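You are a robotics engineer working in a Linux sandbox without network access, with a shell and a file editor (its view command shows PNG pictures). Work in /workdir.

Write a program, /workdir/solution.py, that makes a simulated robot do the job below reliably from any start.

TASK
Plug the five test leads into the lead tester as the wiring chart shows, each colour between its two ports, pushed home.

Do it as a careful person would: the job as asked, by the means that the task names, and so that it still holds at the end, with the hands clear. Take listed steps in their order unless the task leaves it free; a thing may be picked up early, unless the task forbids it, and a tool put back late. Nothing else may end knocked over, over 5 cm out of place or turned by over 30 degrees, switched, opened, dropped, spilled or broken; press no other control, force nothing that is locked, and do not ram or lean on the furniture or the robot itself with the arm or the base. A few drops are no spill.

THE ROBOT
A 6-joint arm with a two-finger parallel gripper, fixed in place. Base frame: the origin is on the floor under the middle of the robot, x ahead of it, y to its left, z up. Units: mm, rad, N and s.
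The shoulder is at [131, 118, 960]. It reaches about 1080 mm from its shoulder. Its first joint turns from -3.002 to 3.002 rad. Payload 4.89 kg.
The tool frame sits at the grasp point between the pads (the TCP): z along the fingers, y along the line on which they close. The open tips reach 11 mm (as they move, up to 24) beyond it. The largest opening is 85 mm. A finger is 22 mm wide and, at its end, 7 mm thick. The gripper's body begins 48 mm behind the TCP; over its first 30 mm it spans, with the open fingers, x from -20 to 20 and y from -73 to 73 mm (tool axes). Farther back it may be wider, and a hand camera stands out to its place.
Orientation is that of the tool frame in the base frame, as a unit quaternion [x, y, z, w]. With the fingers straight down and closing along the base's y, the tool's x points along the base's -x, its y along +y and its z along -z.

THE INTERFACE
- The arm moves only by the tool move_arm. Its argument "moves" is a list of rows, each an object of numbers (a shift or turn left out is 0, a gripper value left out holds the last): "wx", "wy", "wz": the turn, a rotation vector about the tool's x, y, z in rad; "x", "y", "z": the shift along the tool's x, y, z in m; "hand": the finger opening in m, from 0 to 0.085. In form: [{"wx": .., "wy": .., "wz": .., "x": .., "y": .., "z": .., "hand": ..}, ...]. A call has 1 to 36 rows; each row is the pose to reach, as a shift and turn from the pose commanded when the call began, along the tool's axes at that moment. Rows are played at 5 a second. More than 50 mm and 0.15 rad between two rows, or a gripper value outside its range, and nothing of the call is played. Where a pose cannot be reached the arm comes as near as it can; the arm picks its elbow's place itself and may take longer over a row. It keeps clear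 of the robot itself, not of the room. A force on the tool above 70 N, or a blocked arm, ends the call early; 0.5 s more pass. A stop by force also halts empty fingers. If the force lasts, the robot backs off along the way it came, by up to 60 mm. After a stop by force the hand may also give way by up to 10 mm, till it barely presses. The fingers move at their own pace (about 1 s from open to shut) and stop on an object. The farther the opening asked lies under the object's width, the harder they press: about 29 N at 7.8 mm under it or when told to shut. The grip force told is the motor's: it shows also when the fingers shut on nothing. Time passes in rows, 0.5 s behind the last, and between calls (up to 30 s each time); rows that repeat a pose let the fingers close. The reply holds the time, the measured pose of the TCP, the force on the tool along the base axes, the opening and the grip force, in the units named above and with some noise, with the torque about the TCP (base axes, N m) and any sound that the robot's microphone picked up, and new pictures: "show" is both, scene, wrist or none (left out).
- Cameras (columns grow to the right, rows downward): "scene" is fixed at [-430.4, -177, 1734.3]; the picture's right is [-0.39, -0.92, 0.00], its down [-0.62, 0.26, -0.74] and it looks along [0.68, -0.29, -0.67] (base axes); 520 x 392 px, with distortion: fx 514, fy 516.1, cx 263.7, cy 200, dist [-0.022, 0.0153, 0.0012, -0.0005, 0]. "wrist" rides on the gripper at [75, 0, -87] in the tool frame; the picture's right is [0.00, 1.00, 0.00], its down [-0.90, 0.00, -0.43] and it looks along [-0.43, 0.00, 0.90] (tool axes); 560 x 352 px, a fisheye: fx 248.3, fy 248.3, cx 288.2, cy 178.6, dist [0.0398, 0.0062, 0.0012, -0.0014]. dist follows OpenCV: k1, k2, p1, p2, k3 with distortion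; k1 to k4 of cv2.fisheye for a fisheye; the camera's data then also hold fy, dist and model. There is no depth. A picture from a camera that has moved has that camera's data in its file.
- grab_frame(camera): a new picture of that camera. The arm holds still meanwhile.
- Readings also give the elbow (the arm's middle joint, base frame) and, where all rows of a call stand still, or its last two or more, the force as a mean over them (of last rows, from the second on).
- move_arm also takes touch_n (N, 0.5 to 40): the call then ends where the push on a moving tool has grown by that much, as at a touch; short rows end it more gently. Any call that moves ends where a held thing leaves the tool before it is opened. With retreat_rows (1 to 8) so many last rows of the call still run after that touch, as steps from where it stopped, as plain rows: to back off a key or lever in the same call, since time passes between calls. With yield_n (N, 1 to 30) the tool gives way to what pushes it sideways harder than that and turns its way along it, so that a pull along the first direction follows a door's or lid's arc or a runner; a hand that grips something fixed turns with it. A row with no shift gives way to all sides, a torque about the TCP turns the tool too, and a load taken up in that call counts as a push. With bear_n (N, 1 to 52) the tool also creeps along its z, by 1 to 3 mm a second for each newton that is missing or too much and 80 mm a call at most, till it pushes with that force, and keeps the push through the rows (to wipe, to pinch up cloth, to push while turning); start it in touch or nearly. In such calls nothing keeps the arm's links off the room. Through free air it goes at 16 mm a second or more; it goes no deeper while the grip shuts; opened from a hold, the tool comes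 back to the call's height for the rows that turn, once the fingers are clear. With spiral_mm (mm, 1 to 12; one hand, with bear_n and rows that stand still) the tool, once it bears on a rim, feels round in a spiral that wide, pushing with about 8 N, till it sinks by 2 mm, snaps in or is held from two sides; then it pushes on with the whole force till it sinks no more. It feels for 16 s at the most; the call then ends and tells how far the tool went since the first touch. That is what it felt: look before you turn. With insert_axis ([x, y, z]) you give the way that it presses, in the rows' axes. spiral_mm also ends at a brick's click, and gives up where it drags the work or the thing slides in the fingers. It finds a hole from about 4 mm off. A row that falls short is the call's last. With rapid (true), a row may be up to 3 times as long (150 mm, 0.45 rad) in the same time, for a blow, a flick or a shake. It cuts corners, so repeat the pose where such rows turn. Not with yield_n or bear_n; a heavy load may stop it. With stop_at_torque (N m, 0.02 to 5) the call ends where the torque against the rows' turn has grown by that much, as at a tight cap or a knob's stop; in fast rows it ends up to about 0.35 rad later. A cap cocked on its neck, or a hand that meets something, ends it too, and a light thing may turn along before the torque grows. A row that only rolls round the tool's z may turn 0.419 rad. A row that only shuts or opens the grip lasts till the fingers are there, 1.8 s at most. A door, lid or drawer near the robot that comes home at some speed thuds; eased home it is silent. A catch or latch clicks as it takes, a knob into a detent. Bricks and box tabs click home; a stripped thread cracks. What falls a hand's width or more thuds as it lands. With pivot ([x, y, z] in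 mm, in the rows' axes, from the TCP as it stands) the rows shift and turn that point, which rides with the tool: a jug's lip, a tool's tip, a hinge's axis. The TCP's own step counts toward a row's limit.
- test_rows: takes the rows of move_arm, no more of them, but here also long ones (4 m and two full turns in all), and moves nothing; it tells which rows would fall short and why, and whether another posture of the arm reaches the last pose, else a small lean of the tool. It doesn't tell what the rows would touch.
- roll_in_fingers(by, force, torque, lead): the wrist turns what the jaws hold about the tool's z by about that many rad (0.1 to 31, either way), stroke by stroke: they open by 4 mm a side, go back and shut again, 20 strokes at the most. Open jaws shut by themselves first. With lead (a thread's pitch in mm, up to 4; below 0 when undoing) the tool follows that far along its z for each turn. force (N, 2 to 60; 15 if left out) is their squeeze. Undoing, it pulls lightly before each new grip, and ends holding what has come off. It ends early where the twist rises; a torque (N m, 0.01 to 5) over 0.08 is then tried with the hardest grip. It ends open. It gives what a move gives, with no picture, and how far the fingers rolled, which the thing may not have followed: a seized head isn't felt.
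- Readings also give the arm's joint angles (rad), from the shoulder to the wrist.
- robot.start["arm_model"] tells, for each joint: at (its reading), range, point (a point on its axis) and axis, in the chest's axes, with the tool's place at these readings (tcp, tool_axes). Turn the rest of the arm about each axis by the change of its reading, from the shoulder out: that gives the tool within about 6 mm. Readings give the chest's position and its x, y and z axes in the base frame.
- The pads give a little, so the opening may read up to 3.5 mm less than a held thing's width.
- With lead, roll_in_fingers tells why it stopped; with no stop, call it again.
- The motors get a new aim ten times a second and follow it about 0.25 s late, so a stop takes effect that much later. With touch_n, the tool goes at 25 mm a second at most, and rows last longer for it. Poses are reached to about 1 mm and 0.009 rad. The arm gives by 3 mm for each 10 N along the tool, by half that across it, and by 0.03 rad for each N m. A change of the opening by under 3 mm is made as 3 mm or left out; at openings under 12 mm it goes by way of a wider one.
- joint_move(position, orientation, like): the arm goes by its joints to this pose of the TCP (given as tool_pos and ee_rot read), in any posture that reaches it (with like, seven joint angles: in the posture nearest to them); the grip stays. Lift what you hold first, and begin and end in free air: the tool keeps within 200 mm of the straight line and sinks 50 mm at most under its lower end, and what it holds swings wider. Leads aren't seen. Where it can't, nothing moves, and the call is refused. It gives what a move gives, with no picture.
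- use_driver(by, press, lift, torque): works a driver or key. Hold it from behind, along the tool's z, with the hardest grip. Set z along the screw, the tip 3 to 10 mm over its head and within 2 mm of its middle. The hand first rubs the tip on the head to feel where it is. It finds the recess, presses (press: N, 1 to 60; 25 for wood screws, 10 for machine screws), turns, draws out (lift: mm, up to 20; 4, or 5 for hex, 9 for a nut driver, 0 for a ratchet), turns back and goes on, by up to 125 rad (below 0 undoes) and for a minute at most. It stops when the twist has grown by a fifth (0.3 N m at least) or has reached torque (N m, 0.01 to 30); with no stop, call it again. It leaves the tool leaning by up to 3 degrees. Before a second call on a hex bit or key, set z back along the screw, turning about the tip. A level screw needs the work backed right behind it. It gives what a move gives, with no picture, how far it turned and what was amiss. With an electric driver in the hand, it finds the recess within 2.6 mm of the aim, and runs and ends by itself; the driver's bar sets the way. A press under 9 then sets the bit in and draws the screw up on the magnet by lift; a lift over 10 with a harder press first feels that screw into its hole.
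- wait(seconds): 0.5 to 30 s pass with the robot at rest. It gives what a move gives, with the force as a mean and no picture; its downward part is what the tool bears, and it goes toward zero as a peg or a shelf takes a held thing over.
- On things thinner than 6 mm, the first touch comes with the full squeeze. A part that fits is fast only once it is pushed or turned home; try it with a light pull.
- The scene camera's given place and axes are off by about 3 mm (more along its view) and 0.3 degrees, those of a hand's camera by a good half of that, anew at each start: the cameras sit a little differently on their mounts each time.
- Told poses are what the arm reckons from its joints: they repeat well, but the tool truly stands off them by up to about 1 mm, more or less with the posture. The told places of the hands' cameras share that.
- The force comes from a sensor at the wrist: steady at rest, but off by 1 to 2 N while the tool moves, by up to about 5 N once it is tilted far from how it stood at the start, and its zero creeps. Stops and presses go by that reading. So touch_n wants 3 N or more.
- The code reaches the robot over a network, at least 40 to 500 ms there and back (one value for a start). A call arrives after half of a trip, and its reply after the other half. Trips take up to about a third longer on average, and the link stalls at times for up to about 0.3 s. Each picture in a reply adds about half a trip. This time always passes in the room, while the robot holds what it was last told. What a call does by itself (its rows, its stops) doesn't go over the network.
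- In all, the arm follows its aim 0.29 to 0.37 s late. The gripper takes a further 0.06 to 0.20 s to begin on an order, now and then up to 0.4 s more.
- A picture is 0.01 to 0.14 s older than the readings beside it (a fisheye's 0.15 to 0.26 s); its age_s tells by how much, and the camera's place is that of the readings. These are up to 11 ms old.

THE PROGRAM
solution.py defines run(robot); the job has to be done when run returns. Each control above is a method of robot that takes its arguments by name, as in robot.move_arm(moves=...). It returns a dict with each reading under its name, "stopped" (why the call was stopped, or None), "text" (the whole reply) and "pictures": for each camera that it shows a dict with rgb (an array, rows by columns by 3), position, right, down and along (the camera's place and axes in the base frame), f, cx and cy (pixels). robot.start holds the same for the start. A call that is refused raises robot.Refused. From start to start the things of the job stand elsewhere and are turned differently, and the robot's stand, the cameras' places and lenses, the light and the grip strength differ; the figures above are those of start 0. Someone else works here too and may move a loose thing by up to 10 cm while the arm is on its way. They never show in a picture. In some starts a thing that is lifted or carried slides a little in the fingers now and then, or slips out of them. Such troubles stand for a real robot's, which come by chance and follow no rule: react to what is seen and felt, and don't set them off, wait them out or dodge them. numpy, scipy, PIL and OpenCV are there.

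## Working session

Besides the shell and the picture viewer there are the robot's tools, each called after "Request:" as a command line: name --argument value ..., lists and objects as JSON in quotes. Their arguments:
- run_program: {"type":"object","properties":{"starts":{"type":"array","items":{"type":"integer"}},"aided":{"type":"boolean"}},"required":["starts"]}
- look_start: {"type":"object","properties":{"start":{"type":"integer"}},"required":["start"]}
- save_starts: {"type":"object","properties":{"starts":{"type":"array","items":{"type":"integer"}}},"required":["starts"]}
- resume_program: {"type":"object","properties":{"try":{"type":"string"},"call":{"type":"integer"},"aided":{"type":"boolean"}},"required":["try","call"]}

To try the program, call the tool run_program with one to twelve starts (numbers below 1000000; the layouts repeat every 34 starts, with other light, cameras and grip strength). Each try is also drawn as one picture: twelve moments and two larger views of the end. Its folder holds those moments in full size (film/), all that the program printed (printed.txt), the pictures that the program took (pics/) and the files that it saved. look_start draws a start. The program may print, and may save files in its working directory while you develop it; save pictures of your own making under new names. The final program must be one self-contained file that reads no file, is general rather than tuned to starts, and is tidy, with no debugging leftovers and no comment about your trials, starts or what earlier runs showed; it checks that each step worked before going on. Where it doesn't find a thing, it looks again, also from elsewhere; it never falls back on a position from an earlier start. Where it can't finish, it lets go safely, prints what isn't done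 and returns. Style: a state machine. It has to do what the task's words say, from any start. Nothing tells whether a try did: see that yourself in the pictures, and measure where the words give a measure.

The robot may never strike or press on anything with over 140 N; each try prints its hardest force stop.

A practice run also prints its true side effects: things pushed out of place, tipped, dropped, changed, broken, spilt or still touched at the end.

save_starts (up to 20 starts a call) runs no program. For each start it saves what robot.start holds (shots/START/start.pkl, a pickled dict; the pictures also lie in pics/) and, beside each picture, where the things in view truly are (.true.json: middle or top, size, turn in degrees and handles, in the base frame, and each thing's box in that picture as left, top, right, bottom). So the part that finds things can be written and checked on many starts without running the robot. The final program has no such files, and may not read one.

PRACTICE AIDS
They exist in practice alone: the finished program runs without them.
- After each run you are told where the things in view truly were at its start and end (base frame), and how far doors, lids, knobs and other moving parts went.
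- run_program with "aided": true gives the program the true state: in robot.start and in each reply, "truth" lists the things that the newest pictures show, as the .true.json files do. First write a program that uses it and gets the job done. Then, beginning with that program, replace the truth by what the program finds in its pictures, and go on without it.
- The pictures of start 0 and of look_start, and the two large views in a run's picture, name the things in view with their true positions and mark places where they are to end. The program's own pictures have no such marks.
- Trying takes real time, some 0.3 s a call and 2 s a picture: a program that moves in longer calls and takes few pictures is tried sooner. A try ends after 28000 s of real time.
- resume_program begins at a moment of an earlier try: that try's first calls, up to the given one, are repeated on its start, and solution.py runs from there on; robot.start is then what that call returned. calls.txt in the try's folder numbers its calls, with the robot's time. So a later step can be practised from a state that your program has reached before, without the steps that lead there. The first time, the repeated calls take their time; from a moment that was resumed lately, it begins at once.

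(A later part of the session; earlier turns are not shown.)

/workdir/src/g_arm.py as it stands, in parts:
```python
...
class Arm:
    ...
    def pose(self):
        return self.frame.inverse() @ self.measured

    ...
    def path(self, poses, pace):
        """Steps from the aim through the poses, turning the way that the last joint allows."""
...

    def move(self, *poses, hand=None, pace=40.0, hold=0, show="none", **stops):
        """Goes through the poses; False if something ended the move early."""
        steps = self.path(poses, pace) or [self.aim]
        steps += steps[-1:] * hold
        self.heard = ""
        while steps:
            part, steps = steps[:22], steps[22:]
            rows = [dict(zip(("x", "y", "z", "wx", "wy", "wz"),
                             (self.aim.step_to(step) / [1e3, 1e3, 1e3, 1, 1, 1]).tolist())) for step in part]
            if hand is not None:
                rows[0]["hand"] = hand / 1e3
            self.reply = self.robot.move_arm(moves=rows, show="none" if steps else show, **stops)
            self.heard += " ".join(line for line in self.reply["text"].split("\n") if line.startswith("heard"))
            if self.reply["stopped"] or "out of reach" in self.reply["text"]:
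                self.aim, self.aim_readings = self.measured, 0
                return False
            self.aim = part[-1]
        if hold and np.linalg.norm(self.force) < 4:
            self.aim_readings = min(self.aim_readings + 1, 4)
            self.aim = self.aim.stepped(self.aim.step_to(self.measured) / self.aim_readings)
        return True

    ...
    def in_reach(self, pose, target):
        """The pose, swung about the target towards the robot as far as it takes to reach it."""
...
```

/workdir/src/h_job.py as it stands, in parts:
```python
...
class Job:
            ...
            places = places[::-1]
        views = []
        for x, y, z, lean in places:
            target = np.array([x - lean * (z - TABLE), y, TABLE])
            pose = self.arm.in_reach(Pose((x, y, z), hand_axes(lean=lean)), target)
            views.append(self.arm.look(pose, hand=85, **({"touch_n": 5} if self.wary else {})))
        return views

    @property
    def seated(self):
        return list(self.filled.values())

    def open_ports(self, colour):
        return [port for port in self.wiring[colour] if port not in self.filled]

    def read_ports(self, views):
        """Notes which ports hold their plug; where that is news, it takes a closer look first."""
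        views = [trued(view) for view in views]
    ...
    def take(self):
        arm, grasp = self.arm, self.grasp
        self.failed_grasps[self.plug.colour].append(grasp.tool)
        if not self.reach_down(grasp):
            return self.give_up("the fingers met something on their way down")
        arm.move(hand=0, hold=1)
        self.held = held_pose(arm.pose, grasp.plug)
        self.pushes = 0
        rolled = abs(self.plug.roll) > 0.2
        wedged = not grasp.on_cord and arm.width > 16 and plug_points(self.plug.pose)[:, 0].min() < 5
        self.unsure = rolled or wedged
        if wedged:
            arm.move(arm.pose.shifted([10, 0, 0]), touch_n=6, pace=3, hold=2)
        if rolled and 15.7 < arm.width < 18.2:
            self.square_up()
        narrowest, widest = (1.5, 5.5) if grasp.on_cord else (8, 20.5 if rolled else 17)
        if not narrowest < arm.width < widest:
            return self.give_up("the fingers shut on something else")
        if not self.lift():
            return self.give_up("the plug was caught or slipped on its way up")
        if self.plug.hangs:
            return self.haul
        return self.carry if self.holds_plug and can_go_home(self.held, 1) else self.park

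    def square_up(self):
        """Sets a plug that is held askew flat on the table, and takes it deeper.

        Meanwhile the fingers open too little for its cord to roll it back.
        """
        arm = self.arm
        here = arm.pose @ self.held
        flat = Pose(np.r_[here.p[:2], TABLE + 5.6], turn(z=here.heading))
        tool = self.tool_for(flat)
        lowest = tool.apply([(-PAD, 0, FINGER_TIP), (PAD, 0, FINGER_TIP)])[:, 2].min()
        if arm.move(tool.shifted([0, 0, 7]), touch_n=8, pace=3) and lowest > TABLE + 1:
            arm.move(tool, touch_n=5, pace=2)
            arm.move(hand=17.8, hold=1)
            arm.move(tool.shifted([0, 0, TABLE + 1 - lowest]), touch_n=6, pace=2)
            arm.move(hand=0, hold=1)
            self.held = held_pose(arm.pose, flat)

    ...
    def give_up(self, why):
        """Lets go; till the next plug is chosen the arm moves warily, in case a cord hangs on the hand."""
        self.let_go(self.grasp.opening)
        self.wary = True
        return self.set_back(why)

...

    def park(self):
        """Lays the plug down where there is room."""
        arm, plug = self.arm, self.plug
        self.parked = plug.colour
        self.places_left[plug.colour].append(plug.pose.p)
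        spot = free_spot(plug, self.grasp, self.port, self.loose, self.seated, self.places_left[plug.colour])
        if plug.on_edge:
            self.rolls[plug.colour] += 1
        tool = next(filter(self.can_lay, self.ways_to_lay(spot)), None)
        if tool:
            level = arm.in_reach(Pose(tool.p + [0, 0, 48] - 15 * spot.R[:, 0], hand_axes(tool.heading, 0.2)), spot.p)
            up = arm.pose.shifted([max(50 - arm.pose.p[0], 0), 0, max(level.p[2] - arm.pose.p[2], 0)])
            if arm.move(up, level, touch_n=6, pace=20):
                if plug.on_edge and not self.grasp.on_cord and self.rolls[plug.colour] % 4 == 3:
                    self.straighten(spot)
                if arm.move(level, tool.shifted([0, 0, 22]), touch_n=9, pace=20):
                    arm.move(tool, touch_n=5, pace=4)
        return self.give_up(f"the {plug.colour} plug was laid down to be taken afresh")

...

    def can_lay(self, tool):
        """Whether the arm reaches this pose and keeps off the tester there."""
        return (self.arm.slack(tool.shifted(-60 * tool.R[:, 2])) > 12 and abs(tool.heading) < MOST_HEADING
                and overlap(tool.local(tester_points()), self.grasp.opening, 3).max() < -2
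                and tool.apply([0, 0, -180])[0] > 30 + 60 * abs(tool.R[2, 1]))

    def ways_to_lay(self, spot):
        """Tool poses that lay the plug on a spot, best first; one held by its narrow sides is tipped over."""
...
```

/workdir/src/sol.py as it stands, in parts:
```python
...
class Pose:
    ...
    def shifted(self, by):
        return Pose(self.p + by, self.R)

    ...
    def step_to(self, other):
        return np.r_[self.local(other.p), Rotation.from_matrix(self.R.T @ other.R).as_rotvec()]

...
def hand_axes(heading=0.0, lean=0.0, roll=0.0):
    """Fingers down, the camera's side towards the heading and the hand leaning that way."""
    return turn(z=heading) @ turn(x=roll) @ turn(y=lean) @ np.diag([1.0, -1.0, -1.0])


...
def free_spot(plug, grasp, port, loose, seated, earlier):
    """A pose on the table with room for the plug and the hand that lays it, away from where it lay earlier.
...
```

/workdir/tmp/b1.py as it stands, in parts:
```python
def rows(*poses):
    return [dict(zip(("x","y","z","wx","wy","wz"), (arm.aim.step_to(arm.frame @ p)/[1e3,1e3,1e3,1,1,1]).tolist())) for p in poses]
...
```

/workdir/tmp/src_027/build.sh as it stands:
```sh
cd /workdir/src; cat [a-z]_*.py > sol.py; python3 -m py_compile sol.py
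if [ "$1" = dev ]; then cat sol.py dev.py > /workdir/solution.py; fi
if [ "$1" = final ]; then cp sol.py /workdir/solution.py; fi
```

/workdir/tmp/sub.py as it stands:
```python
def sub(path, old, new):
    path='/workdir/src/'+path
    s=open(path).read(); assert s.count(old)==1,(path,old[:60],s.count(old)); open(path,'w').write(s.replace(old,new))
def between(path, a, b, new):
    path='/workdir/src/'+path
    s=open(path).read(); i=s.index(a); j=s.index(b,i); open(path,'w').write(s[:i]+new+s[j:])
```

Request:
resume_program --try "027_start1020" --call 322

```text
start 1020: the program ran to its end; ended at 963 s after 9 calls; force stops 0; side effects: none; picture: runs/041_start1020/film.png
truly, at the start (base frame, mm): yellow test lead middle [453.0, -448.0, 743.0]; yellow lead plug middle [531.0, -541.0, 746.0], turned -151.0 degrees; yellow lead plug middle [491.0, -563.0, 746.0], turned -151.0 degrees; blue test lead middle [591.0, -413.0, 743.0]; blue lead plug middle [632.0, -527.0, 746.0], turned -171.0 degrees; blue lead plug middle [586.0, -534.0, 746.0], turned -171.0 degrees; red test lead middle [315.0, -522.0, 743.0]; red lead plug middle [363.0, -634.0, 746.0], turned -168.0 degrees; red lead plug middle [318.0, -644.0, 746.0], turned -168.0 degrees; green test lead middle [510.0, -537.0, 745.0]; green lead plug middle [541.0, -653.0, 746.0], turned -177.0 degrees; green lead plug middle [495.0, -655.0, 746.0], turned -177.0 degrees; black test lead middle [226.0, -538.0, 743.0]; black lead plug middle [259.0, -655.0, 746.0], turned -175.0 degrees; black lead plug middle [213.0, -659.0, 746.0], turned -175.0 degrees; red lock tub middle [60.0, -502.0, 751.0], turned 180.0 degrees
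truly, at the end (base frame, mm): yellow test lead middle [490.0, -583.0, 763.0]; yellow lead plug middle [633.0, -673.0, 780.0], turned -180.0 degrees; yellow lead plug middle [349.0, -672.0, 780.0], turned 180.0 degrees; blue test lead middle [433.0, -599.0, 773.0]; blue lead plug middle [261.0, -672.0, 780.0], turned 179.0 degrees; blue lead plug middle [589.0, -672.0, 780.0], turned -180.0 degrees; red test lead middle [456.0, -579.0, 766.0]; red lead plug middle [545.0, -672.0, 780.0], turned -179.0 degrees; red lead plug middle [393.0, -673.0, 780.0], turned 180.0 degrees; green test lead middle [517.0, -558.0, 760.0]; green lead plug middle [608.0, -567.0, 750.0], turned 58.0 degrees; green lead plug middle [501.0, -672.0, 780.0], turned -180.0 degrees; black test lead middle [397.0, -573.0, 766.0]; black lead plug middle [305.0, -673.0, 780.0], turned 180.0 degrees; black lead plug middle [457.0, -673.0, 780.0], turned 180.0 degrees; wiring chart middle [416.0, -913.0, 873.0], turned 180.0 degrees
h
0 1.3 {'stopped': None, 'would fall short': 'row 1, 2, 3 (row 1: joint 6 at its end (1 is at the shoulder); short by 292.0 mm and 2.461 rad; another posture of the arm reaches the last pose)', 'pictures': {}} would fall short: row 1, 2, 3 (row 1: joint 6 at its end (1 is at the shoulder); short by 292.0 mm and 2.461 rad; another posture of the arm reaches the last pose)
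1.0 -1.3 {'stopped': None, 'every row is in reach': '', 'pictures': {}} every row is in reach
1.0 0 {'stopped': None, 'every row is in reach': '', 'pictures': {}} every row is in reach
1.0 1.3 {'stopped': None, 'would fall short': 'row 1, 2, 3 (row 1: joint 6 at its end (1 is at the shoulder); short by 292.0 mm and 2.461 rad; no clear posture reaches the last pose from here; it does with the tool turned by [-0.262, 0.035, -0.035] rad about the base axes)', 'pictures': {}} would fall short: row 1, 2, 3 (row 1: joint 6 at its end (1 is at the shoulder); short by 292.0 mm and 2.461 rad; no clear posture reaches the last pose from here; it does with the tool turned by [-0.262, 0.035, -0.035] rad about the base axes)
-1.0 -1.3 {'stopped': None, 'would fall short': "row 2, 3 (row 2: the arm would meet the robot's body; short by 2.0 mm and 0.087 rad; no clear posture reaches the last pose from here; it does with the tool turned by [0.262, 0.035, -0.035] rad about the base axes)", 'pictures': {}} would fall short: row 2, 3 (row 2: the arm would meet the robot's body; short by 2.0 mm and 0.087 rad; no clear posture reaches the last pose from here; it does with the tool turned by [0.262, 0.035, -0.035] rad about the base axes)
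-1.0 0 {'stopped': None, 'would fall short': "row 2, 3 (row 2: the arm would meet the robot's body; short by 5.0 mm and 0.227 rad; no clear posture reaches the last pose from here; it does with the tool turned by [0.035, 0.262, -0.035] rad about the base axes)", 'pictures': {}} would fall short: row 2, 3 (row 2: the arm would meet the robot's body; short by 5.0 mm and 0.227 rad; no clear posture reaches the last pose from here; it does with the tool turned by [0.035, 0.262, -0.035] rad about the base axes)
-1.0 1.3 {'stopped': None, 'would fall short': 'row 1, 2, 3 (row 1: joint 6 at its end (1 is at the shoulder); short by 292.0 mm and 2.461 rad; another posture of the arm reaches the last pose)', 'pictures': {}} would fall short: row 1, 2, 3 (row 1: joint 6 at its end (1 is at the shoulder); short by 292.0 mm and 2.461 rad; another posture of the arm reaches the last pose)
```

```bash
cd /workdir/tmp; cat sub.py; cp -r ../src src_041; cat > ed.py <<'EOF'
from sub import *
between('h_job.py', '    def square_up(self):', '    @property\n    def holds_plug', '')
sub('h_job.py', '''        if rolled and 15.7 < arm.width < 18.2:
            self.square_up()
''', '')
between('h_job.py', '    def park(self):', '    def can_lay(self', '''    def park(self):
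        """Lays the plug down where there is room."""
        arm, plug = self.arm, self.plug
        self.parked = plug.colour
        self.places_left[plug.colour].append(plug.pose.p)
        self.rolls[plug.colour] += int(plug.on_edge)
        spot = free_spot(plug, self.grasp, self.port, self.loose, self.seated, self.places_left[plug.colour])
        for tool in filter(self.can_lay, self.ways_to_lay(spot)):
            level = arm.in_reach(Pose(tool.p + [0, 0, 48] - 15 * spot.R[:, 0], hand_axes(tool.heading, 0.2)), spot.p)
            up = arm.pose.shifted([max(50 - arm.pose.p[0], 0), 0, max(level.p[2] - arm.pose.p[2], 0)])
            if arm.reaches(up, level, tool):
                if arm.move(up, level, touch_n=6, pace=20) and arm.move(tool.shifted([0, 0, 22]), touch_n=9, pace=20):
                    arm.move(tool, touch_n=5, pace=4)
                break
        return self.give_up(f"the {plug.colour} plug was laid down to be taken afresh")

''')
sub('g_arm.py', '''    def move(self, *poses''', '''    def rows(self, steps):
        return [dict(zip(("x", "y", "z", "wx", "wy", "wz"),
                         (self.aim.step_to(step) / [1e3, 1e3, 1e3, 1, 1, 1]).tolist())) for step in steps]

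    def reaches(self, *poses):
        """Whether the arm could go through the poses."""
        steps = self.path(poses, 40)
        stride = len(steps) // 20 + 1
        return "would fall short" not in self.robot.test_rows(moves=self.rows(steps[::-stride][::-1]))["text"]

    def move(self, *poses''')
sub('g_arm.py', '''            rows = [dict(zip(("x", "y", "z", "wx", "wy", "wz"),
                             (self.aim.step_to(step) / [1e3, 1e3, 1e3, 1, 1, 1]).tolist())) for step in part]
''', '''            rows = self.rows(part)
''')
EOF
python3 ed.py; cd ../src; sh build.sh dev; awk 'length>120{print FILENAME": "FNR}' [a-z]_*.py; grep -n "def can_lay" -B3 -A8 h_job.py; grep -n "def holds_plug" -B6 -A3 h_job.py
```

```text
def sub(path, old, new):
    path='/workdir/src/'+path
    s=open(path).read(); assert s.count(old)==1,(path,old[:60],s.count(old)); open(path,'w').write(s.replace(old,new))
def between(path, a, b, new):
    path='/workdir/src/'+path
    s=open(path).read(); i=s.index(a); j=s.index(b,i); open(path,'w').write(s[:i]+new+s[j:])
445-                break
446-        return self.give_up(f"the {plug.colour} plug was laid down to be taken afresh")
447-
448:    def can_lay(self, tool):
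449-        """Whether the arm reaches this pose and keeps off the tester there."""
450-        return (self.arm.slack(tool.shifted(-60 * tool.R[:, 2])) > 12 and abs(tool.heading) < MOST_HEADING
451-                and overlap(tool.local(tester_points()), self.grasp.opening, 3).max() < -2
452-                and tool.apply([0, 0, -180])[0] > 30 + 60 * abs(tool.R[2, 1]))
453-
454-    def ways_to_lay(self, spot):
455-        """Tool poses that lay the plug on a spot, best first; one held by its narrow sides is tipped over."""
456-        rolls, swing = [0.0], 0.0
271-            return self.give_up("the plug was caught or slipped on its way up")
272-        if self.plug.hangs:
273-            return self.haul
274-        return self.carry if self.holds_plug and can_go_home(self.held, 1) else self.park
275-
276-    @property
277:    def holds_plug(self):
278-        return 14 < self.arm.width < 16
279-
280-    def reach_down(self, grasp):
```

Request:
run_program --starts '[1071,1085,1083,1054,1056,1058,1059,1060,1061,1063,1064,1065]'

```text
start 1071: the program ran to its end; ended at 585 s after 184 calls; force stops 0; side effects: none; picture: runs/042_start1071/film.png
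truly, at the start (base frame, mm): yellow test lead middle [559.0, -585.0, 743.0]; yellow lead plug middle [530.0, -704.0, 746.0], turned 156.0 degrees; yellow lead plug middle [489.0, -684.0, 746.0], turned 158.0 degrees; blue test lead middle [594.0, -510.0, 744.0]; blue lead plug middle [669.0, -608.0, 746.0], turned -152.0 degrees; blue lead plug middle [628.0, -626.0, 746.0], turned -154.0 degrees; red test lead middle [249.0, -589.0, 745.0]; red lead plug middle [346.0, -654.0, 746.0], turned -141.0 degrees; red lead plug middle [305.0, -705.0, 746.0], turned -149.0 degrees; green test lead middle [387.0, -557.0, 743.0]; green lead plug middle [438.0, -668.0, 746.0], turned -166.0 degrees; green lead plug middle [394.0, -679.0, 746.0], turned -166.0 degrees; black test lead middle [241.0, -572.0, 743.0]; black lead plug middle [236.0, -693.0, 747.0], turned 169.0 degrees; black lead plug middle [193.0, -683.0, 746.0], turned 173.0 degrees; red lock tub middle [60.0, -552.0, 751.0], turned 180.0 degrees
truly, at the end (base frame, mm): yellow test lead middle [468.0, -638.0, 763.0]; yellow lead plug middle [633.0, -723.0, 780.0], turned -180.0 degrees; yellow lead plug middle [349.0, -722.0, 780.0], turned -180.0 degrees; blue test lead middle [425.0, -649.0, 779.0]; blue lead plug middle [261.0, -723.0, 780.0], turned -180.0 degrees; blue lead plug middle [589.0, -723.0, 780.0], turned -180.0 degrees; red test lead middle [466.0, -625.0, 760.0]; red lead plug middle [393.0, -723.0, 780.0], turned 180.0 degrees; red lead plug middle [545.0, -722.0, 780.0], turned -180.0 degrees; green test lead middle [374.0, -639.0, 761.0]; green lead plug middle [501.0, -723.0, 780.0], turned 180.0 degrees; green lead plug middle [217.0, -722.0, 780.0], turned 180.0 degrees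; black test lead middle [394.0, -610.0, 761.0]; black lead plug middle [457.0, -723.0, 780.0], turned 180.0 degrees; black lead plug middle [305.0, -723.0, 780.0], turned 180.0 degrees; wiring chart middle [427.0, -937.0, 873.0], turned -179.0 degrees
All five leads are plugged in.
survey 11 search 0 take 10 align 11 push 10 park 0 press 0 pics 82 cpu 52

start 1085: the program ran to its end; ended at 574 s after 195 calls; force stops 0; side effects: none; picture: runs/042_start1085/film.png
truly, at the start (base frame, mm): yellow test lead middle [537.0, -451.0, 745.0]; yellow lead plug middle [587.0, -562.0, 746.0], turned -167.0 degrees; yellow lead plug middle [543.0, -573.0, 746.0], turned -166.0 degrees; blue test lead middle [639.0, -351.0, 742.0]; blue lead plug middle [675.0, -467.0, 746.0], turned -174.0 degrees; blue lead plug middle [629.0, -472.0, 746.0], turned -174.0 degrees; red test lead middle [403.0, -385.0, 743.0]; red lead plug middle [432.0, -504.0, 746.0], turned -177.0 degrees; red lead plug middle [386.0, -506.0, 746.0], turned -177.0 degrees; green test lead middle [512.0, -487.0, 743.0]; green lead plug middle [477.0, -604.0, 746.0], turned 152.0 degrees; green lead plug middle [437.0, -582.0, 746.0], turned 152.0 degrees; black test lead middle [257.0, -470.0, 743.0]; black lead plug middle [283.0, -589.0, 746.0], turned -179.0 degrees; black lead plug middle [237.0, -590.0, 746.0], turned -179.0 degrees; wire spool middle [80.0, -607.0, 751.0], turned 0.0 degrees
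truly, at the end (base frame, mm): yellow test lead middle [542.0, -530.0, 760.0]; yellow lead plug middle [683.0, -622.0, 780.0], turned -180.0 degrees; yellow lead plug middle [399.0, -622.0, 780.0], turned 180.0 degrees; blue test lead middle [473.0, -541.0, 778.0]; blue lead plug middle [639.0, -623.0, 780.0], turned -180.0 degrees; blue lead plug middle [311.0, -623.0, 780.0], turned 180.0 degrees; red test lead middle [512.0, -510.0, 758.0]; red lead plug middle [595.0, -623.0, 780.0], turned -180.0 degrees; red lead plug middle [443.0, -623.0, 780.0], turned -180.0 degrees; green test lead middle [410.0, -530.0, 760.0]; green lead plug middle [551.0, -623.0, 780.0], turned -180.0 degrees; green lead plug middle [267.0, -623.0, 780.0], turned 180.0 degrees; black test lead middle [436.0, -533.0, 769.0]; black lead plug middle [355.0, -623.0, 780.0], turned 180.0 degrees; black lead plug middle [507.0, -623.0, 780.0], turned -180.0 degrees; wiring chart middle [428.0, -847.0, 873.0], turned 175.0 degrees
blue plug was laid down to be taken afresh; All five leads are plugged in.
survey 12 search 0 take 11 align 10 push 10 park 1 press 0 pics 87 cpu 61

start 1083: the program ran to its end; ended at 1015 s after 306 calls; force stops 0; side effects: none; picture: runs/042_start1083/film.png
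truly, at the start (base frame, mm): yellow test lead middle [569.0, -524.0, 743.0]; yellow lead plug middle [608.0, -640.0, 746.0], turned -172.0 degrees; yellow lead plug middle [563.0, -646.0, 746.0], turned -172.0 degrees; blue test lead middle [761.0, -481.0, 741.0]; blue lead plug middle [710.0, -592.0, 746.0], turned 144.0 degrees; blue lead plug middle [673.0, -565.0, 746.0], turned 144.0 degrees; red test lead middle [404.0, -471.0, 743.0]; red lead plug middle [395.0, -593.0, 746.0], turned 165.0 degrees; red lead plug middle [350.0, -581.0, 746.0], turned 165.0 degrees; green test lead middle [469.0, -541.0, 743.0]; green lead plug middle [468.0, -662.0, 746.0], turned 169.0 degrees; green lead plug middle [423.0, -654.0, 746.0], turned 169.0 degrees; black test lead middle [213.0, -511.0, 743.0]; black lead plug middle [263.0, -623.0, 746.0], turned -167.0 degrees; black lead plug middle [218.0, -633.0, 746.0], turned -167.0 degrees; red lock tub middle [110.0, -502.0, 751.0], turned 180.0 degrees
truly, at the end (base frame, mm): yellow test lead middle [543.0, -580.0, 758.0]; yellow lead plug middle [683.0, -672.0, 780.0], turned -180.0 degrees; yellow lead plug middle [399.0, -673.0, 780.0], turned 180.0 degrees; blue test lead middle [473.0, -607.0, 768.0]; blue lead plug middle [311.0, -673.0, 780.0], turned 180.0 degrees; blue lead plug middle [639.0, -672.0, 780.0], turned -179.0 degrees; red test lead middle [501.0, -586.0, 759.0]; red lead plug middle [595.0, -672.0, 779.0], turned 180.0 degrees; red lead plug middle [443.0, -673.0, 780.0], turned 180.0 degrees; green test lead middle [412.0, -580.0, 758.0]; green lead plug middle [551.0, -673.0, 780.0], turned 180.0 degrees; green lead plug middle [267.0, -673.0, 780.0], turned 180.0 degrees; black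 test lead middle [432.0, -572.0, 760.0]; black lead plug middle [355.0, -672.0, 780.0], turned 180.0 degrees; black lead plug middle [507.0, -673.0, 780.0], turned -180.0 degrees; wiring chart middle [401.0, -906.0, 873.0], turned -177.0 degrees
green plug was laid down to be taken afresh; red plug was laid down to be taken afresh; fingers met something on their way down; red plug was laid down to be taken afresh; fingers met something on their way down; fingers shut on something else; green plug was laid down to be taken afresh; All five leads are plugged in.
survey 18 search 0 take 17 align 10 push 10 park 4 press 1 pics 133 cpu 102

start 1054: the program ran to its end; ended at 754 s after 222 calls; force stops 0; side effects: none; picture: runs/042_start1054/film.png
truly, at the start (base frame, mm): yellow test lead middle [453.0, -448.0, 743.0]; yellow lead plug middle [531.0, -541.0, 746.0], turned -151.0 degrees; yellow lead plug middle [491.0, -563.0, 746.0], turned -151.0 degrees; blue test lead middle [591.0, -413.0, 743.0]; blue lead plug middle [632.0, -527.0, 746.0], turned -171.0 degrees; blue lead plug middle [586.0, -534.0, 746.0], turned -171.0 degrees; red test lead middle [315.0, -522.0, 743.0]; red lead plug middle [363.0, -634.0, 746.0], turned -168.0 degrees; red lead plug middle [318.0, -644.0, 746.0], turned -168.0 degrees; green test lead middle [510.0, -537.0, 745.0]; green lead plug middle [541.0, -653.0, 746.0], turned -177.0 degrees; green lead plug middle [495.0, -655.0, 746.0], turned -177.0 degrees; black test lead middle [226.0, -538.0, 743.0]; black lead plug middle [259.0, -655.0, 746.0], turned -175.0 degrees; black lead plug middle [213.0, -659.0, 746.0], turned -175.0 degrees
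truly, at the end (base frame, mm): yellow test lead middle [486.0, -580.0, 758.0]; yellow lead plug middle [633.0, -673.0, 780.0], turned -180.0 degrees; yellow lead plug middle [349.0, -673.0, 780.0], turned 180.0 degrees; blue test lead middle [425.0, -606.0, 768.0]; blue lead plug middle [261.0, -673.0, 780.0], turned 180.0 degrees; blue lead plug middle [589.0, -673.0, 780.0], turned -180.0 degrees; red test lead middle [425.0, -600.0, 767.0]; red lead plug middle [545.0, -673.0, 780.0], turned -180.0 degrees; red lead plug middle [393.0, -672.0, 780.0], turned 180.0 degrees; green test lead middle [363.0, -608.0, 770.0]; green lead plug middle [217.0, -673.0, 780.0], turned 180.0 degrees; green lead plug middle [501.0, -673.0, 780.0], turned -180.0 degrees; black test lead middle [371.0, -578.0, 759.0]; black lead plug middle [305.0, -673.0, 780.0], turned 180.0 degrees; black lead plug middle [457.0, -673.0, 780.0], turned -180.0 degrees; wiring chart middle [416.0, -913.0, 873.0], turned 180.0 degrees
fingers met something on their way down; yellow plug was laid down to be taken afresh; All five leads are plugged in.
survey 14 search 0 take 12 align 10 push 10 park 1 press 1 pics 99 cpu 62

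start 1056: the program ran to its end; ended at 573 s after 196 calls; force stops 0; side effects: none; picture: runs/042_start1056/film.png
truly, at the start (base frame, mm): yellow test lead middle [727.0, -427.0, 743.0]; yellow lead plug middle [712.0, -548.0, 746.0], turned 162.0 degrees; yellow lead plug middle [668.0, -534.0, 746.0], turned 162.0 degrees; blue test lead middle [843.0, -384.0, 743.0]; blue lead plug middle [829.0, -505.0, 746.0], turned 162.0 degrees; blue lead plug middle [785.0, -491.0, 746.0], turned 162.0 degrees; red test lead middle [455.0, -392.0, 743.0]; red lead plug middle [501.0, -505.0, 746.0], turned -169.0 degrees; red lead plug middle [456.0, -514.0, 746.0], turned -169.0 degrees; green test lead middle [624.0, -403.0, 743.0]; green lead plug middle [590.0, -520.0, 746.0], turned 153.0 degrees; green lead plug middle [549.0, -499.0, 746.0], turned 153.0 degrees; black test lead middle [312.0, -443.0, 743.0]; black lead plug middle [347.0, -560.0, 746.0], turned -174.0 degrees; black lead plug middle [301.0, -564.0, 746.0], turned -174.0 degrees
truly, at the end (base frame, mm): yellow test lead middle [644.0, -481.0, 760.0]; yellow lead plug middle [783.0, -573.0, 780.0], turned -180.0 degrees; yellow lead plug middle [499.0, -573.0, 780.0], turned 180.0 degrees; blue test lead middle [577.0, -501.0, 771.0]; blue lead plug middle [411.0, -573.0, 780.0], turned 180.0 degrees; blue lead plug middle [739.0, -573.0, 780.0], turned -180.0 degrees; red test lead middle [606.0, -480.0, 759.0]; red lead plug middle [543.0, -573.0, 780.0], turned 180.0 degrees; red lead plug middle [695.0, -573.0, 780.0], turned -180.0 degrees; green test lead middle [513.0, -480.0, 760.0]; green lead plug middle [651.0, -573.0, 780.0], turned -180.0 degrees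; green lead plug middle [367.0, -573.0, 780.0], turned 180.0 degrees; black test lead middle [528.0, -470.0, 765.0]; black lead plug middle [455.0, -573.0, 780.0], turned 180.0 degrees; black lead plug middle [607.0, -572.0, 780.0], turned -180.0 degrees; wiring chart middle [622.0, -799.0, 873.0], turned 177.0 degrees
green plug got away; All five leads are plugged in.
survey 12 search 0 take 11 align 11 push 10 park 0 press 0 pics 88 cpu 55

start 1058: the program ran to its end; ended at 522 s after 184 calls; force stops 0; side effects: none; picture: runs/042_start1058/film.png
truly, at the start (base frame, mm): yellow test lead middle [579.0, -460.0, 744.0]; yellow lead plug middle [553.0, -579.0, 746.0], turned 158.0 degrees; yellow lead plug middle [512.0, -560.0, 746.0], turned 161.0 degrees; blue test lead middle [596.0, -464.0, 744.0]; blue lead plug middle [667.0, -562.0, 746.0], turned -155.0 degrees; blue lead plug middle [628.0, -582.0, 746.0], turned -154.0 degrees; red test lead middle [336.0, -449.0, 744.0]; red lead plug middle [332.0, -574.0, 746.0], turned 171.0 degrees; red lead plug middle [293.0, -560.0, 746.0], turned 167.0 degrees; green test lead middle [401.0, -479.0, 743.0]; green lead plug middle [434.0, -585.0, 746.0], turned 175.0 degrees; green lead plug middle [388.0, -609.0, 746.0], turned -177.0 degrees; black test lead middle [152.0, -461.0, 743.0]; black lead plug middle [231.0, -553.0, 746.0], turned -150.0 degrees; black lead plug middle [192.0, -576.0, 746.0], turned -150.0 degrees; housing carton middle [-5.0, -522.0, 751.0], turned -96.0 degrees
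truly, at the end (base frame, mm): yellow test lead middle [490.0, -531.0, 762.0]; yellow lead plug middle [633.0, -623.0, 780.0], turned -180.0 degrees; yellow lead plug middle [349.0, -623.0, 780.0], turned 180.0 degrees; blue test lead middle [426.0, -550.0, 769.0]; blue lead plug middle [261.0, -623.0, 780.0], turned 180.0 degrees; blue lead plug middle [589.0, -623.0, 780.0], turned -180.0 degrees; red test lead middle [447.0, -529.0, 761.0]; red lead plug middle [393.0, -623.0, 780.0], turned 180.0 degrees; red lead plug middle [545.0, -623.0, 780.0], turned -180.0 degrees; green test lead middle [367.0, -534.0, 760.0]; green lead plug middle [501.0, -623.0, 780.0], turned -180.0 degrees; green lead plug middle [217.0, -622.0, 780.0], turned 180.0 degrees; black test lead middle [382.0, -510.0, 758.0]; black lead plug middle [457.0, -623.0, 780.0], turned -180.0 degrees; black lead plug middle [305.0, -623.0, 780.0], turned 180.0 degrees; wiring chart middle [344.0, -849.0, 873.0], turned 175.0 degrees
All five leads are plugged in.
survey 11 search 0 take 10 align 10 push 10 park 0 press 0 pics 81 cpu 53

start 1059: the program ran to its end; ended at 705 s after 214 calls; force stops 0; side effects: none; picture: runs/042_start1059/film.png
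truly, at the start (base frame, mm): yellow test lead middle [611.0, -518.0, 744.0]; yellow lead plug middle [593.0, -635.0, 746.0], turned 159.0 degrees; yellow lead plug middle [548.0, -627.0, 746.0], turned 158.0 degrees; blue test lead middle [641.0, -527.0, 744.0]; blue lead plug middle [711.0, -633.0, 746.0], turned -155.0 degrees; blue lead plug middle [663.0, -639.0, 746.0], turned -155.0 degrees; red test lead middle [446.0, -571.0, 745.0]; red lead plug middle [392.0, -682.0, 746.0], turned 145.0 degrees; red lead plug middle [357.0, -650.0, 746.0], turned 146.0 degrees; green test lead middle [453.0, -555.0, 743.0]; green lead plug middle [509.0, -663.0, 746.0], turned -166.0 degrees; green lead plug middle [466.0, -676.0, 746.0], turned -165.0 degrees; black test lead middle [326.0, -597.0, 743.0]; black lead plug middle [287.0, -712.0, 746.0], turned 150.0 degrees; black lead plug middle [247.0, -689.0, 746.0], turned 150.0 degrees; housing carton middle [45.0, -622.0, 751.0], turned -96.0 degrees
truly, at the end (base frame, mm): yellow test lead middle [538.0, -628.0, 761.0]; yellow lead plug middle [683.0, -723.0, 780.0], turned -180.0 degrees; yellow lead plug middle [399.0, -722.0, 780.0], turned 180.0 degrees; blue test lead middle [476.0, -659.0, 769.0]; blue lead plug middle [311.0, -723.0, 780.0], turned 180.0 degrees; blue lead plug middle [639.0, -723.0, 780.0], turned -180.0 degrees; red test lead middle [516.0, -623.0, 758.0]; red lead plug middle [443.0, -723.0, 780.0], turned 180.0 degrees; red lead plug middle [595.0, -723.0, 780.0], turned -180.0 degrees; green test lead middle [413.0, -630.0, 762.0]; green lead plug middle [551.0, -723.0, 780.0], turned -180.0 degrees; green lead plug middle [267.0, -723.0, 780.0], turned 180.0 degrees;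 black test lead middle [428.0, -620.0, 762.0]; black lead plug middle [355.0, -723.0, 780.0], turned 180.0 degrees; black lead plug middle [507.0, -723.0, 780.0], turned -180.0 degrees; wiring chart middle [503.0, -948.0, 873.0], turned -175.0 degrees
green plug was laid down to be taken afresh; green plug was laid down to be taken afresh; All five leads are plugged in.
survey 13 search 0 take 12 align 10 push 10 park 2 press 0 pics 93 cpu 65

start 1060: the program ran to its end; ended at 547 s after 190 calls; force stops 0; side effects: none; picture: runs/042_start1060/film.png
truly, at the start (base frame, mm): yellow test lead middle [646.0, -460.0, 743.0]; yellow lead plug middle [633.0, -581.0, 746.0], turned 164.0 degrees; yellow lead plug middle [587.0, -568.0, 746.0], turned 166.0 degrees; blue test lead middle [695.0, -405.0, 744.0]; blue lead plug middle [719.0, -531.0, 746.0], turned -173.0 degrees; blue lead plug middle [670.0, -516.0, 746.0], turned -174.0 degrees; red test lead middle [413.0, -415.0, 744.0]; red lead plug middle [448.0, -532.0, 746.0], turned -171.0 degrees; red lead plug middle [408.0, -535.0, 746.0], turned -174.0 degrees; green test lead middle [563.0, -452.0, 743.0]; green lead plug middle [542.0, -572.0, 746.0], turned 159.0 degrees; green lead plug middle [499.0, -555.0, 746.0], turned 159.0 degrees; black test lead middle [377.0, -355.0, 743.0]; black lead plug middle [364.0, -470.0, 746.0], turned 161.0 degrees; black lead plug middle [326.0, -470.0, 746.0], turned 165.0 degrees
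truly, at the end (base frame, mm): yellow test lead middle [590.0, -534.0, 762.0]; yellow lead plug middle [733.0, -622.0, 780.0], turned -180.0 degrees; yellow lead plug middle [449.0, -622.0, 780.0], turned 180.0 degrees; blue test lead middle [527.0, -544.0, 767.0]; blue lead plug middle [689.0, -622.0, 780.0], turned -180.0 degrees; blue lead plug middle [361.0, -623.0, 780.0], turned 180.0 degrees; red test lead middle [552.0, -527.0, 761.0]; red lead plug middle [493.0, -622.0, 780.0], turned 180.0 degrees; red lead plug middle [645.0, -622.0, 780.0], turned 180.0 degrees; green test lead middle [464.0, -529.0, 762.0]; green lead plug middle [601.0, -622.0, 780.0], turned 179.0 degrees; green lead plug middle [317.0, -623.0, 780.0], turned 180.0 degrees; black test lead middle [476.0, -511.0, 759.0]; black lead plug middle [557.0, -623.0, 780.0], turned -180.0 degrees; black lead plug middle [405.0, -623.0, 780.0], turned 180.0 degrees; wiring chart middle [422.0, -864.0, 873.0], turned -178.0 degrees
All five leads are plugged in.
survey 11 search 0 take 10 align 12 push 11 park 0 press 0 pics 83 cpu 51

start 1061: the program ran to its end; ended at 529 s after 183 calls; force stops 0; side effects: none; picture: runs/042_start1061/film.png
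truly, at the start (base frame, mm): yellow test lead middle [573.0, -399.0, 743.0]; yellow lead plug middle [586.0, -524.0, 746.0], turned -179.0 degrees; yellow lead plug middle [553.0, -513.0, 746.0], turned -175.0 degrees; blue test lead middle [584.0, -483.0, 743.0]; blue lead plug middle [602.0, -594.0, 746.0], turned 172.0 degrees; blue lead plug middle [558.0, -609.0, 746.0], turned 175.0 degrees; red test lead middle [344.0, -432.0, 743.0]; red lead plug middle [384.0, -548.0, 746.0], turned -172.0 degrees; red lead plug middle [338.0, -554.0, 746.0], turned -172.0 degrees; green test lead middle [496.0, -482.0, 743.0]; green lead plug middle [498.0, -599.0, 746.0], turned 171.0 degrees; green lead plug middle [452.0, -599.0, 746.0], turned 167.0 degrees; black test lead middle [193.0, -485.0, 743.0]; black lead plug middle [243.0, -597.0, 746.0], turned -167.0 degrees; black lead plug middle [198.0, -607.0, 746.0], turned -167.0 degrees
truly, at the end (base frame, mm): yellow test lead middle [536.0, -537.0, 762.0]; yellow lead plug middle [683.0, -622.0, 780.0], turned -180.0 degrees; yellow lead plug middle [399.0, -623.0, 780.0], turned 180.0 degrees; blue test lead middle [481.0, -545.0, 766.0]; blue lead plug middle [639.0, -623.0, 780.0], turned -180.0 degrees; blue lead plug middle [311.0, -623.0, 780.0], turned 180.0 degrees; red test lead middle [500.0, -531.0, 762.0]; red lead plug middle [443.0, -622.0, 780.0], turned 180.0 degrees; red lead plug middle [595.0, -622.0, 780.0], turned -179.0 degrees; green test lead middle [412.0, -530.0, 761.0]; green lead plug middle [551.0, -622.0, 780.0], turned -180.0 degrees; green lead plug middle [267.0, -623.0, 780.0], turned 180.0 degrees; black test lead middle [435.0, -522.0, 761.0]; black lead plug middle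 [355.0, -623.0, 780.0], turned 180.0 degrees; black lead plug middle [507.0, -622.0, 780.0], turned -180.0 degrees; wiring chart middle [508.0, -862.0, 873.0], turned -179.0 degrees
All five leads are plugged in.
survey 11 search 0 take 10 align 10 push 10 park 0 press 0 pics 81 cpu 51

start 1063: the program ran to its end; ended at 550 s after 191 calls; force stops 0; side effects: none; picture: runs/042_start1063/film.png
truly, at the start (base frame, mm): yellow test lead middle [452.0, -454.0, 746.0]; yellow lead plug middle [494.0, -567.0, 746.0], turned -171.0 degrees; yellow lead plug middle [449.0, -574.0, 746.0], turned -171.0 degrees; blue test lead middle [519.0, -328.0, 742.0]; blue lead plug middle [524.0, -449.0, 746.0], turned 171.0 degrees; blue lead plug middle [478.0, -442.0, 746.0], turned 171.0 degrees; red test lead middle [273.0, -449.0, 743.0]; red lead plug middle [312.0, -564.0, 746.0], turned -172.0 degrees; red lead plug middle [267.0, -571.0, 746.0], turned -172.0 degrees; green test lead middle [347.0, -466.0, 743.0]; green lead plug middle [399.0, -577.0, 746.0], turned -166.0 degrees; green lead plug middle [354.0, -588.0, 746.0], turned -166.0 degrees; black test lead middle [128.0, -469.0, 743.0]; black lead plug middle [190.0, -573.0, 746.0], turned -160.0 degrees; black lead plug middle [147.0, -589.0, 746.0], turned -160.0 degrees; wire spool middle [-20.0, -607.0, 751.0], turned 0.0 degrees
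truly, at the end (base frame, mm): yellow test lead middle [423.0, -533.0, 763.0]; yellow lead plug middle [583.0, -622.0, 780.0], turned -180.0 degrees; yellow lead plug middle [299.0, -623.0, 780.0], turned 180.0 degrees; blue test lead middle [372.0, -542.0, 767.0]; blue lead plug middle [539.0, -623.0, 780.0], turned -180.0 degrees; blue lead plug middle [211.0, -622.0, 780.0], turned 180.0 degrees; red test lead middle [378.0, -540.0, 763.0]; red lead plug middle [343.0, -623.0, 780.0], turned -180.0 degrees; red lead plug middle [495.0, -623.0, 780.0], turned -180.0 degrees; green test lead middle [328.0, -539.0, 762.0]; green lead plug middle [451.0, -623.0, 780.0], turned 180.0 degrees; green lead plug middle [167.0, -623.0, 780.0], turned 180.0 degrees; black test lead middle [330.0, -521.0, 762.0]; black lead plug middle [255.0, -623.0, 780.0], turned 180.0 degrees; black lead plug middle [407.0, -623.0, 780.0], turned -180.0 degrees; wiring chart middle [384.0, -836.0, 873.0], turned -179.0 degrees
All five leads are plugged in.
survey 11 search 0 take 10 align 10 push 10 park 0 press 1 pics 85 cpu 54

start 1064: the program ran to its end; ended at 526 s after 180 calls; force stops 0; side effects: none; picture: runs/042_start1064/film.png
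truly, at the start (base frame, mm): yellow test lead middle [546.0, -477.0, 743.0]; yellow lead plug middle [577.0, -595.0, 746.0], turned -176.0 degrees; yellow lead plug middle [531.0, -598.0, 746.0], turned -176.0 degrees; blue test lead middle [723.0, -515.0, 743.0]; blue lead plug middle [688.0, -631.0, 746.0], turned 152.0 degrees; blue lead plug middle [647.0, -610.0, 746.0], turned 152.0 degrees; red test lead middle [366.0, -505.0, 744.0]; red lead plug middle [397.0, -626.0, 746.0], turned -174.0 degrees; red lead plug middle [354.0, -622.0, 746.0], turned -178.0 degrees; green test lead middle [441.0, -475.0, 743.0]; green lead plug middle [483.0, -589.0, 746.0], turned -171.0 degrees; green lead plug middle [438.0, -597.0, 746.0], turned -171.0 degrees; black test lead middle [308.0, -481.0, 744.0]; black lead plug middle [294.0, -601.0, 746.0], turned 167.0 degrees; black lead plug middle [251.0, -589.0, 746.0], turned 162.0 degrees; red lock tub middle [110.0, -502.0, 751.0], turned 180.0 degrees
truly, at the end (base frame, mm): yellow test lead middle [540.0, -600.0, 768.0]; yellow lead plug middle [399.0, -672.0, 780.0], turned 180.0 degrees; yellow lead plug middle [683.0, -672.0, 780.0], turned -179.0 degrees; blue test lead middle [474.0, -596.0, 771.0]; blue lead plug middle [311.0, -672.0, 780.0], turned 180.0 degrees; blue lead plug middle [639.0, -672.0, 780.0], turned -180.0 degrees; red test lead middle [502.0, -578.0, 759.0]; red lead plug middle [443.0, -673.0, 780.0], turned 180.0 degrees; red lead plug middle [595.0, -673.0, 780.0], turned -180.0 degrees; green test lead middle [415.0, -579.0, 761.0]; green lead plug middle [551.0, -672.0, 780.0], turned 180.0 degrees; green lead plug middle [267.0, -673.0, 780.0], turned 180.0 degrees;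 black test lead middle [446.0, -561.0, 760.0]; black lead plug middle [507.0, -672.0, 780.0], turned 180.0 degrees; black lead plug middle [355.0, -673.0, 780.0], turned 180.0 degrees; wiring chart middle [507.0, -913.0, 873.0], turned 176.0 degrees
All five leads are plugged in.
survey 11 search 0 take 10 align 10 push 10 park 0 press 0 pics 81 cpu 48

start 1065: the program ran to its end; ended at 519 s after 185 calls; force stops 0; side effects: none; picture: runs/042_start1065/film.png
truly, at the start (base frame, mm): yellow test lead middle [574.0, -515.0, 743.0]; yellow lead plug middle [580.0, -637.0, 746.0], turned 172.0 degrees; yellow lead plug middle [534.0, -630.0, 746.0], turned 172.0 degrees; blue test lead middle [735.0, -488.0, 743.0]; blue lead plug middle [731.0, -609.0, 746.0], turned 167.0 degrees; blue lead plug middle [686.0, -599.0, 746.0], turned 167.0 degrees; red test lead middle [371.0, -528.0, 743.0]; red lead plug middle [390.0, -648.0, 746.0], turned 178.0 degrees; red lead plug middle [344.0, -646.0, 746.0], turned 178.0 degrees; green test lead middle [443.0, -453.0, 743.0]; green lead plug middle [470.0, -572.0, 746.0], turned -178.0 degrees; green lead plug middle [424.0, -573.0, 746.0], turned -178.0 degrees; black test lead middle [315.0, -448.0, 743.0]; black lead plug middle [301.0, -569.0, 746.0], turned 163.0 degrees; black lead plug middle [257.0, -555.0, 746.0], turned 163.0 degrees; red lock tub middle [110.0, -502.0, 751.0], turned 180.0 degrees
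truly, at the end (base frame, mm): yellow test lead middle [544.0, -580.0, 760.0]; yellow lead plug middle [683.0, -673.0, 780.0], turned -180.0 degrees; yellow lead plug middle [399.0, -672.0, 780.0], turned 179.0 degrees; blue test lead middle [476.0, -607.0, 772.0]; blue lead plug middle [311.0, -673.0, 780.0], turned 180.0 degrees; blue lead plug middle [639.0, -672.0, 780.0], turned -180.0 degrees; red test lead middle [507.0, -577.0, 758.0]; red lead plug middle [443.0, -673.0, 780.0], turned 180.0 degrees; red lead plug middle [595.0, -672.0, 780.0], turned -180.0 degrees; green test lead middle [420.0, -581.0, 762.0]; green lead plug middle [551.0, -672.0, 780.0], turned 180.0 degrees; green lead plug middle [267.0, -673.0, 780.0], turned 180.0 degrees; black test lead middle [431.0, -570.0, 764.0]; black lead plug middle [355.0, -673.0, 780.0], turned 180.0 degrees; black lead plug middle [507.0, -673.0, 780.0], turned -180.0 degrees; wiring chart middle [504.0, -901.0, 873.0], turned 178.0 degrees
All five leads are plugged in.
survey 11 search 0 take 10 align 10 push 10 park 0 press 0 pics 81 cpu 49
```

```bash
cd /workdir/tmp; for r in 1083 1054 1063; do echo == $r; grep -n -B3 -A12 "^== press" ../runs/042_start$r/log.txt | cut -c1-170; grep "ports" ../runs/042_start$r/log.txt | tail -1; done; for r in ../runs/042_*; do grep ports $r/log.txt | tail -1; done
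```

```text
== 1083
573-   #294 t986.8 [10.5 59.8 94.7] F [-0.   0.4  0.1] w 85.3 0.1 PIC 128 
574-   #295 t988.7 [ 10.  169.8  94.5] F [-0.3  0.8  0.8] w 85.3 0.0 PIC 129 
575-      ports 1:0.1/0.72 2:0.4/0.78 3:1.9/0.75 4:-0.0/0.78 5:-0.2/0.71 A:-0.1/0.79 B:-0.2/0.75 C:-0.2/0.74 D:-0.2/0.76 E:-0.4/0.68
576:== press (call 295)
577-   #296 t992.4 [  34.7 -119.9   59.4] F [-0.6  0.1  0.7] w 25.6 0.2  
578-   #297 t995.5 [  23.9 -119.9   18.6] F [-0.8  0.3  0.8] w 25.6 0.1  
579-   #298 t997.4 [  24.1 -119.7   18.6] F [-0.4  0.7  1. ] w 15.3 43.0  
580-   #299 t999.5 [  22.6 -119.8   19.1] F [0.  0.5 1. ] w 15.3 42.7  stopped in row 7: TOUCH; the commanded pose now li
581-   #300 t1001.2 [  22.7 -119.8   19.1] F [-0.7  0.5  0.8] w 24.8 0.1  
582-   #301 t1004.8 [  34.8 -119.3   86.6] F [-0.8  0.5  0.2] w 24.8 0.0  
583-== check_all (call 301)
584-   #302 t1006.4 [  10.  -169.4   94.5] F [-0.2 -0.   0.5] w 84.8 0.0 PIC 130 
585-   #303 t1008.4 [  9.8 -59.9  94.5] F [-0.2  0.9  0.7] w 84.8 0.1 PIC 131 
586-   #304 t1010.4 [ 9.1 60.3 94.6] F [-0.6  0.4  0.5] w 84.8 0.0 PIC 132 
587-   #305 t1012.3 [  9.6 170.1  94.8] F [-0.3  0.5  0.5] w 84.8 0.0 PIC 133 
588-      ports 1:0.1/0.70 2:0.3/0.78 3:0.5/0.74 4:-0.0/0.78 5:-0.2/0.72 A:-0.2/0.78 B:-0.2/0.77 C:-0.3/0.75 D:-0.3/0.79 E:-0.4/0.69
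      ports 1:0.1/0.70 2:0.3/0.78 3:0.5/0.74 4:-0.0/0.78 5:-0.2/0.72 A:-0.2/0.78 B:-0.2/0.77 C:-0.3/0.75 D:-0.3/0.79 E:-0.4/0.69
== 1054
392-   #189 t648.3 [-25.5  31.9  94.5] F [-0.1 -0.   0.4] w 85.1 0.1 PIC 84 
393-   #190 t652.7 [24.9 81.5 89.8] F [ 0.3 -0.4  0.6] w 85.1 0.0 PIC 85 
394-      ports 1:-0.1/0.79 2:-0.0/0.73 3:0.1/0.78 4:-0.1/0.77 5:-0.2/0.69 A:2.0/0.70 C:0.3/0.71 D:0.2/0.73 E:-0.5/0.64
395:== press (call 190)
396-   #191 t655.2 [35.1 31.6 59.1] F [ 0.1 -0.3  0.6] w 25.6 0.0  
397-   #192 t658.4 [24.1 31.7 18.7] F [0.5 0.1 0.5] w 25.6 0.0  
398-   #193 t660.2 [24.3 31.5 18.6] F [ 1.  -0.6  0.4] w 14.8 26.8  
399-   #194 t662.7 [22.1 31.7 18.3] F [ 2.1 -1.2  1.2] w 14.8 26.6  stopped in row 8: TOUCH; the commanded pose now li
400-   #195 t664.5 [21.9 31.8 18.5] F [ 0.9 -0.3  1.1] w 24.9 0.0  
401-   #196 t668.3 [34.  32.3 86.6] F [ 0.  -0.4  0.3] w 24.9 0.1  
402-== survey (call 196)
403-   #197 t675.4 [ 86.2 149.5 150.3] F [-0.4  0.  -0. ] w 85.1 0.1 PIC 86 
404-   #198 t683.9 [174.5  -0.2 159.6] F [-0.9  0.6  0.5] w 85.1 0.1 PIC 87 
405-   #199 t692.0 [  85.1 -134.8  150.1] F [-0.3  0.   0.4] w 85.1 0.1 PIC 88 
406-      ports 1:-0.4/0.78 2:-0.4/0.78 3:-0.3/0.79 4:-0.3/0.77 5:-0.5/0.68 A:-0.1/0.65 C:-0.2/0.66 D:-0.2/0.74 E:-0.5/0.63
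407-== choose (call 199)
      ports 1:-0.2/0.70 2:-0.0/0.74 3:-0.2/0.71 4:-0.2/0.75 5:-0.2/0.71 A:-0.0/0.79 B:0.0/0.80 C:0.0/0.77 D:0.1/0.77 E:-0.2/0.63
== 1063
380-   #179 t523.3 [10.6 60.3 95.1] F [0.4 0.6 0.3] w 85.2 0.1 PIC 80 
381-   #180 t525.2 [  9.6 170.3  95.1] F [0.6 0.4 0.4] w 85.2 0.1 PIC 81 
382-      ports 1:-0.0/0.70 2:0.0/0.74 3:-0.2/0.73 4:-0.2/0.76 5:-0.3/0.73 A:1.2/0.84 B:-0.1/0.78 C:-0.1/0.75 D:0.0/0.77 E:-0.3/0.66
383:== press (call 180)
384-   #181 t527.8 [34.2 31.8 59.1] F [ 1.2 -0.3  0.3] w 24.8 0.1  
385-   #182 t530.8 [24.7 32.3 18.1] F [1.3 0.2 0.8] w 24.8 0.0  
386-   #183 t532.4 [24.8 32.1 18.1] F [ 1.3 -0.5  0.8] w 15.2 29.7  
387-   #184 t534.4 [23.3 31.8 18.2] F [ 2.5 -0.6  0.7] w 15.2 29.6  stopped in row 7: TOUCH; the commanded pose now li
388-   #185 t535.8 [22.4 32.1 18.2] F [1.5 0.1 0.5] w 24.8 0.0  
389-   #186 t539.3 [34.8 31.9 87. ] F [ 0.9 -0.1  0.3] w 24.8 0.2  
390-== check_all (call 186)
391-   #187 t541.3 [ 10.3 170.2  94.2] F [0.7 0.2 0.2] w 85.2 0.0 PIC 82 
392-   #188 t543.1 [10.9 60.1 94.7] F [ 0.7 -0.4  0.3] w 85.2 0.0 PIC 83 
393-   #189 t545.1 [ 10.2 -60.1  94.8] F [ 0.4 -0.3  0.4] w 85.2 0.1 PIC 84 
394-   #190 t547.0 [  10.4 -169.8   95.1] F [ 0.4 -0.1  0.3] w 85.2 0.1 PIC 85 
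395-      ports 1:0.0/0.68 2:0.2/0.73 3:-0.1/0.72 4:-0.2/0.78 5:-0.2/0.74 A:-0.2/0.81 B:-0.1/0.78 C:-0.1/0.76 D:0.1/0.77 E:-0.2/0.66
      ports 1:0.0/0.68 2:0.2/0.73 3:-0.1/0.72 4:-0.2/0.78 5:-0.2/0.74 A:-0.2/0.81 B:-0.1/0.78 C:-0.1/0.76 D:0.1/0.77 E:-0.2/0.66
      ports 1:-0.2/0.70 2:-0.0/0.74 3:-0.2/0.71 4:-0.2/0.75 5:-0.2/0.71 A:-0.0/0.79 B:0.0/0.80 C:0.0/0.77 D:0.1/0.77 E:-0.2/0.63
      ports 1:-0.5/0.72 2:-0.2/0.74 3:-0.4/0.72 4:-0.2/0.73 5:-0.1/0.74 A:-0.0/0.79 B:0.0/0.78 C:0.0/0.75 D:0.2/0.71 E:0.1/0.63
      ports 1:0.2/0.69 2:0.1/0.70 3:0.1/0.74 4:-0.0/0.76 5:-0.2/0.71 A:-0.2/0.78 B:-0.3/0.75 C:-0.3/0.74 D:-0.3/0.76 E:-0.3/0.68
      ports 1:-0.1/0.73 2:0.0/0.77 3:-0.1/0.73 4:-0.2/0.79 5:-0.3/0.74 A:-0.0/0.82 B:0.0/0.77 C:-0.0/0.77 D:0.1/0.76 E:-0.1/0.69
      ports 1:0.2/0.78 2:0.3/0.79 3:0.1/0.77 4:0.1/0.76 5:-0.2/0.75 A:-0.1/0.82 B:-0.1/0.79 C:-0.1/0.77 D:-0.1/0.76 E:-0.2/0.71
      ports 1:-0.1/0.72 2:0.0/0.73 3:-0.1/0.73 4:-0.2/0.73 5:-0.1/0.74 A:-0.1/0.81 B:-0.0/0.80 C:0.0/0.77 D:0.1/0.76 E:-0.0/0.64
      ports 1:0.0/0.68 2:0.2/0.73 3:-0.1/0.72 4:-0.2/0.78 5:-0.2/0.74 A:-0.2/0.81 B:-0.1/0.78 C:-0.1/0.76 D:0.1/0.77 E:-0.2/0.66
      ports 1:0.0/0.76 2:0.1/0.78 3:-0.1/0.77 4:-0.0/0.80 5:-0.1/0.75 A:-0.1/0.83 B:0.1/0.79 C:-0.2/0.77 D:0.1/0.78 E:-0.0/0.67
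      ports 1:0.0/0.64 2:0.3/0.66 3:0.3/0.72 4:0.2/0.70 5:-0.1/0.69 A:-0.1/0.75 B:-0.1/0.70 C:-0.3/0.68 D:-0.3/0.70 E:-0.5/0.63
      ports 1:0.1/0.69 2:0.3/0.76 3:0.2/0.75 4:0.0/0.77 5:-0.2/0.71 A:-0.1/0.77 B:-0.0/0.75 C:-0.2/0.72 D:-0.2/0.73 E:-0.2/0.66
      ports 1:0.1/0.70 2:0.3/0.78 3:0.5/0.74 4:-0.0/0.78 5:-0.2/0.72 A:-0.2/0.78 B:-0.2/0.77 C:-0.3/0.75 D:-0.3/0.79 E:-0.4/0.69
      ports 1:0.1/0.77 2:0.2/0.75 3:0.0/0.76 4:-0.1/0.77 5:-0.2/0.71 A:-0.1/0.81 B:-0.1/0.80 C:-0.2/0.78 D:-0.1/0.79 E:-0.2/0.71
```

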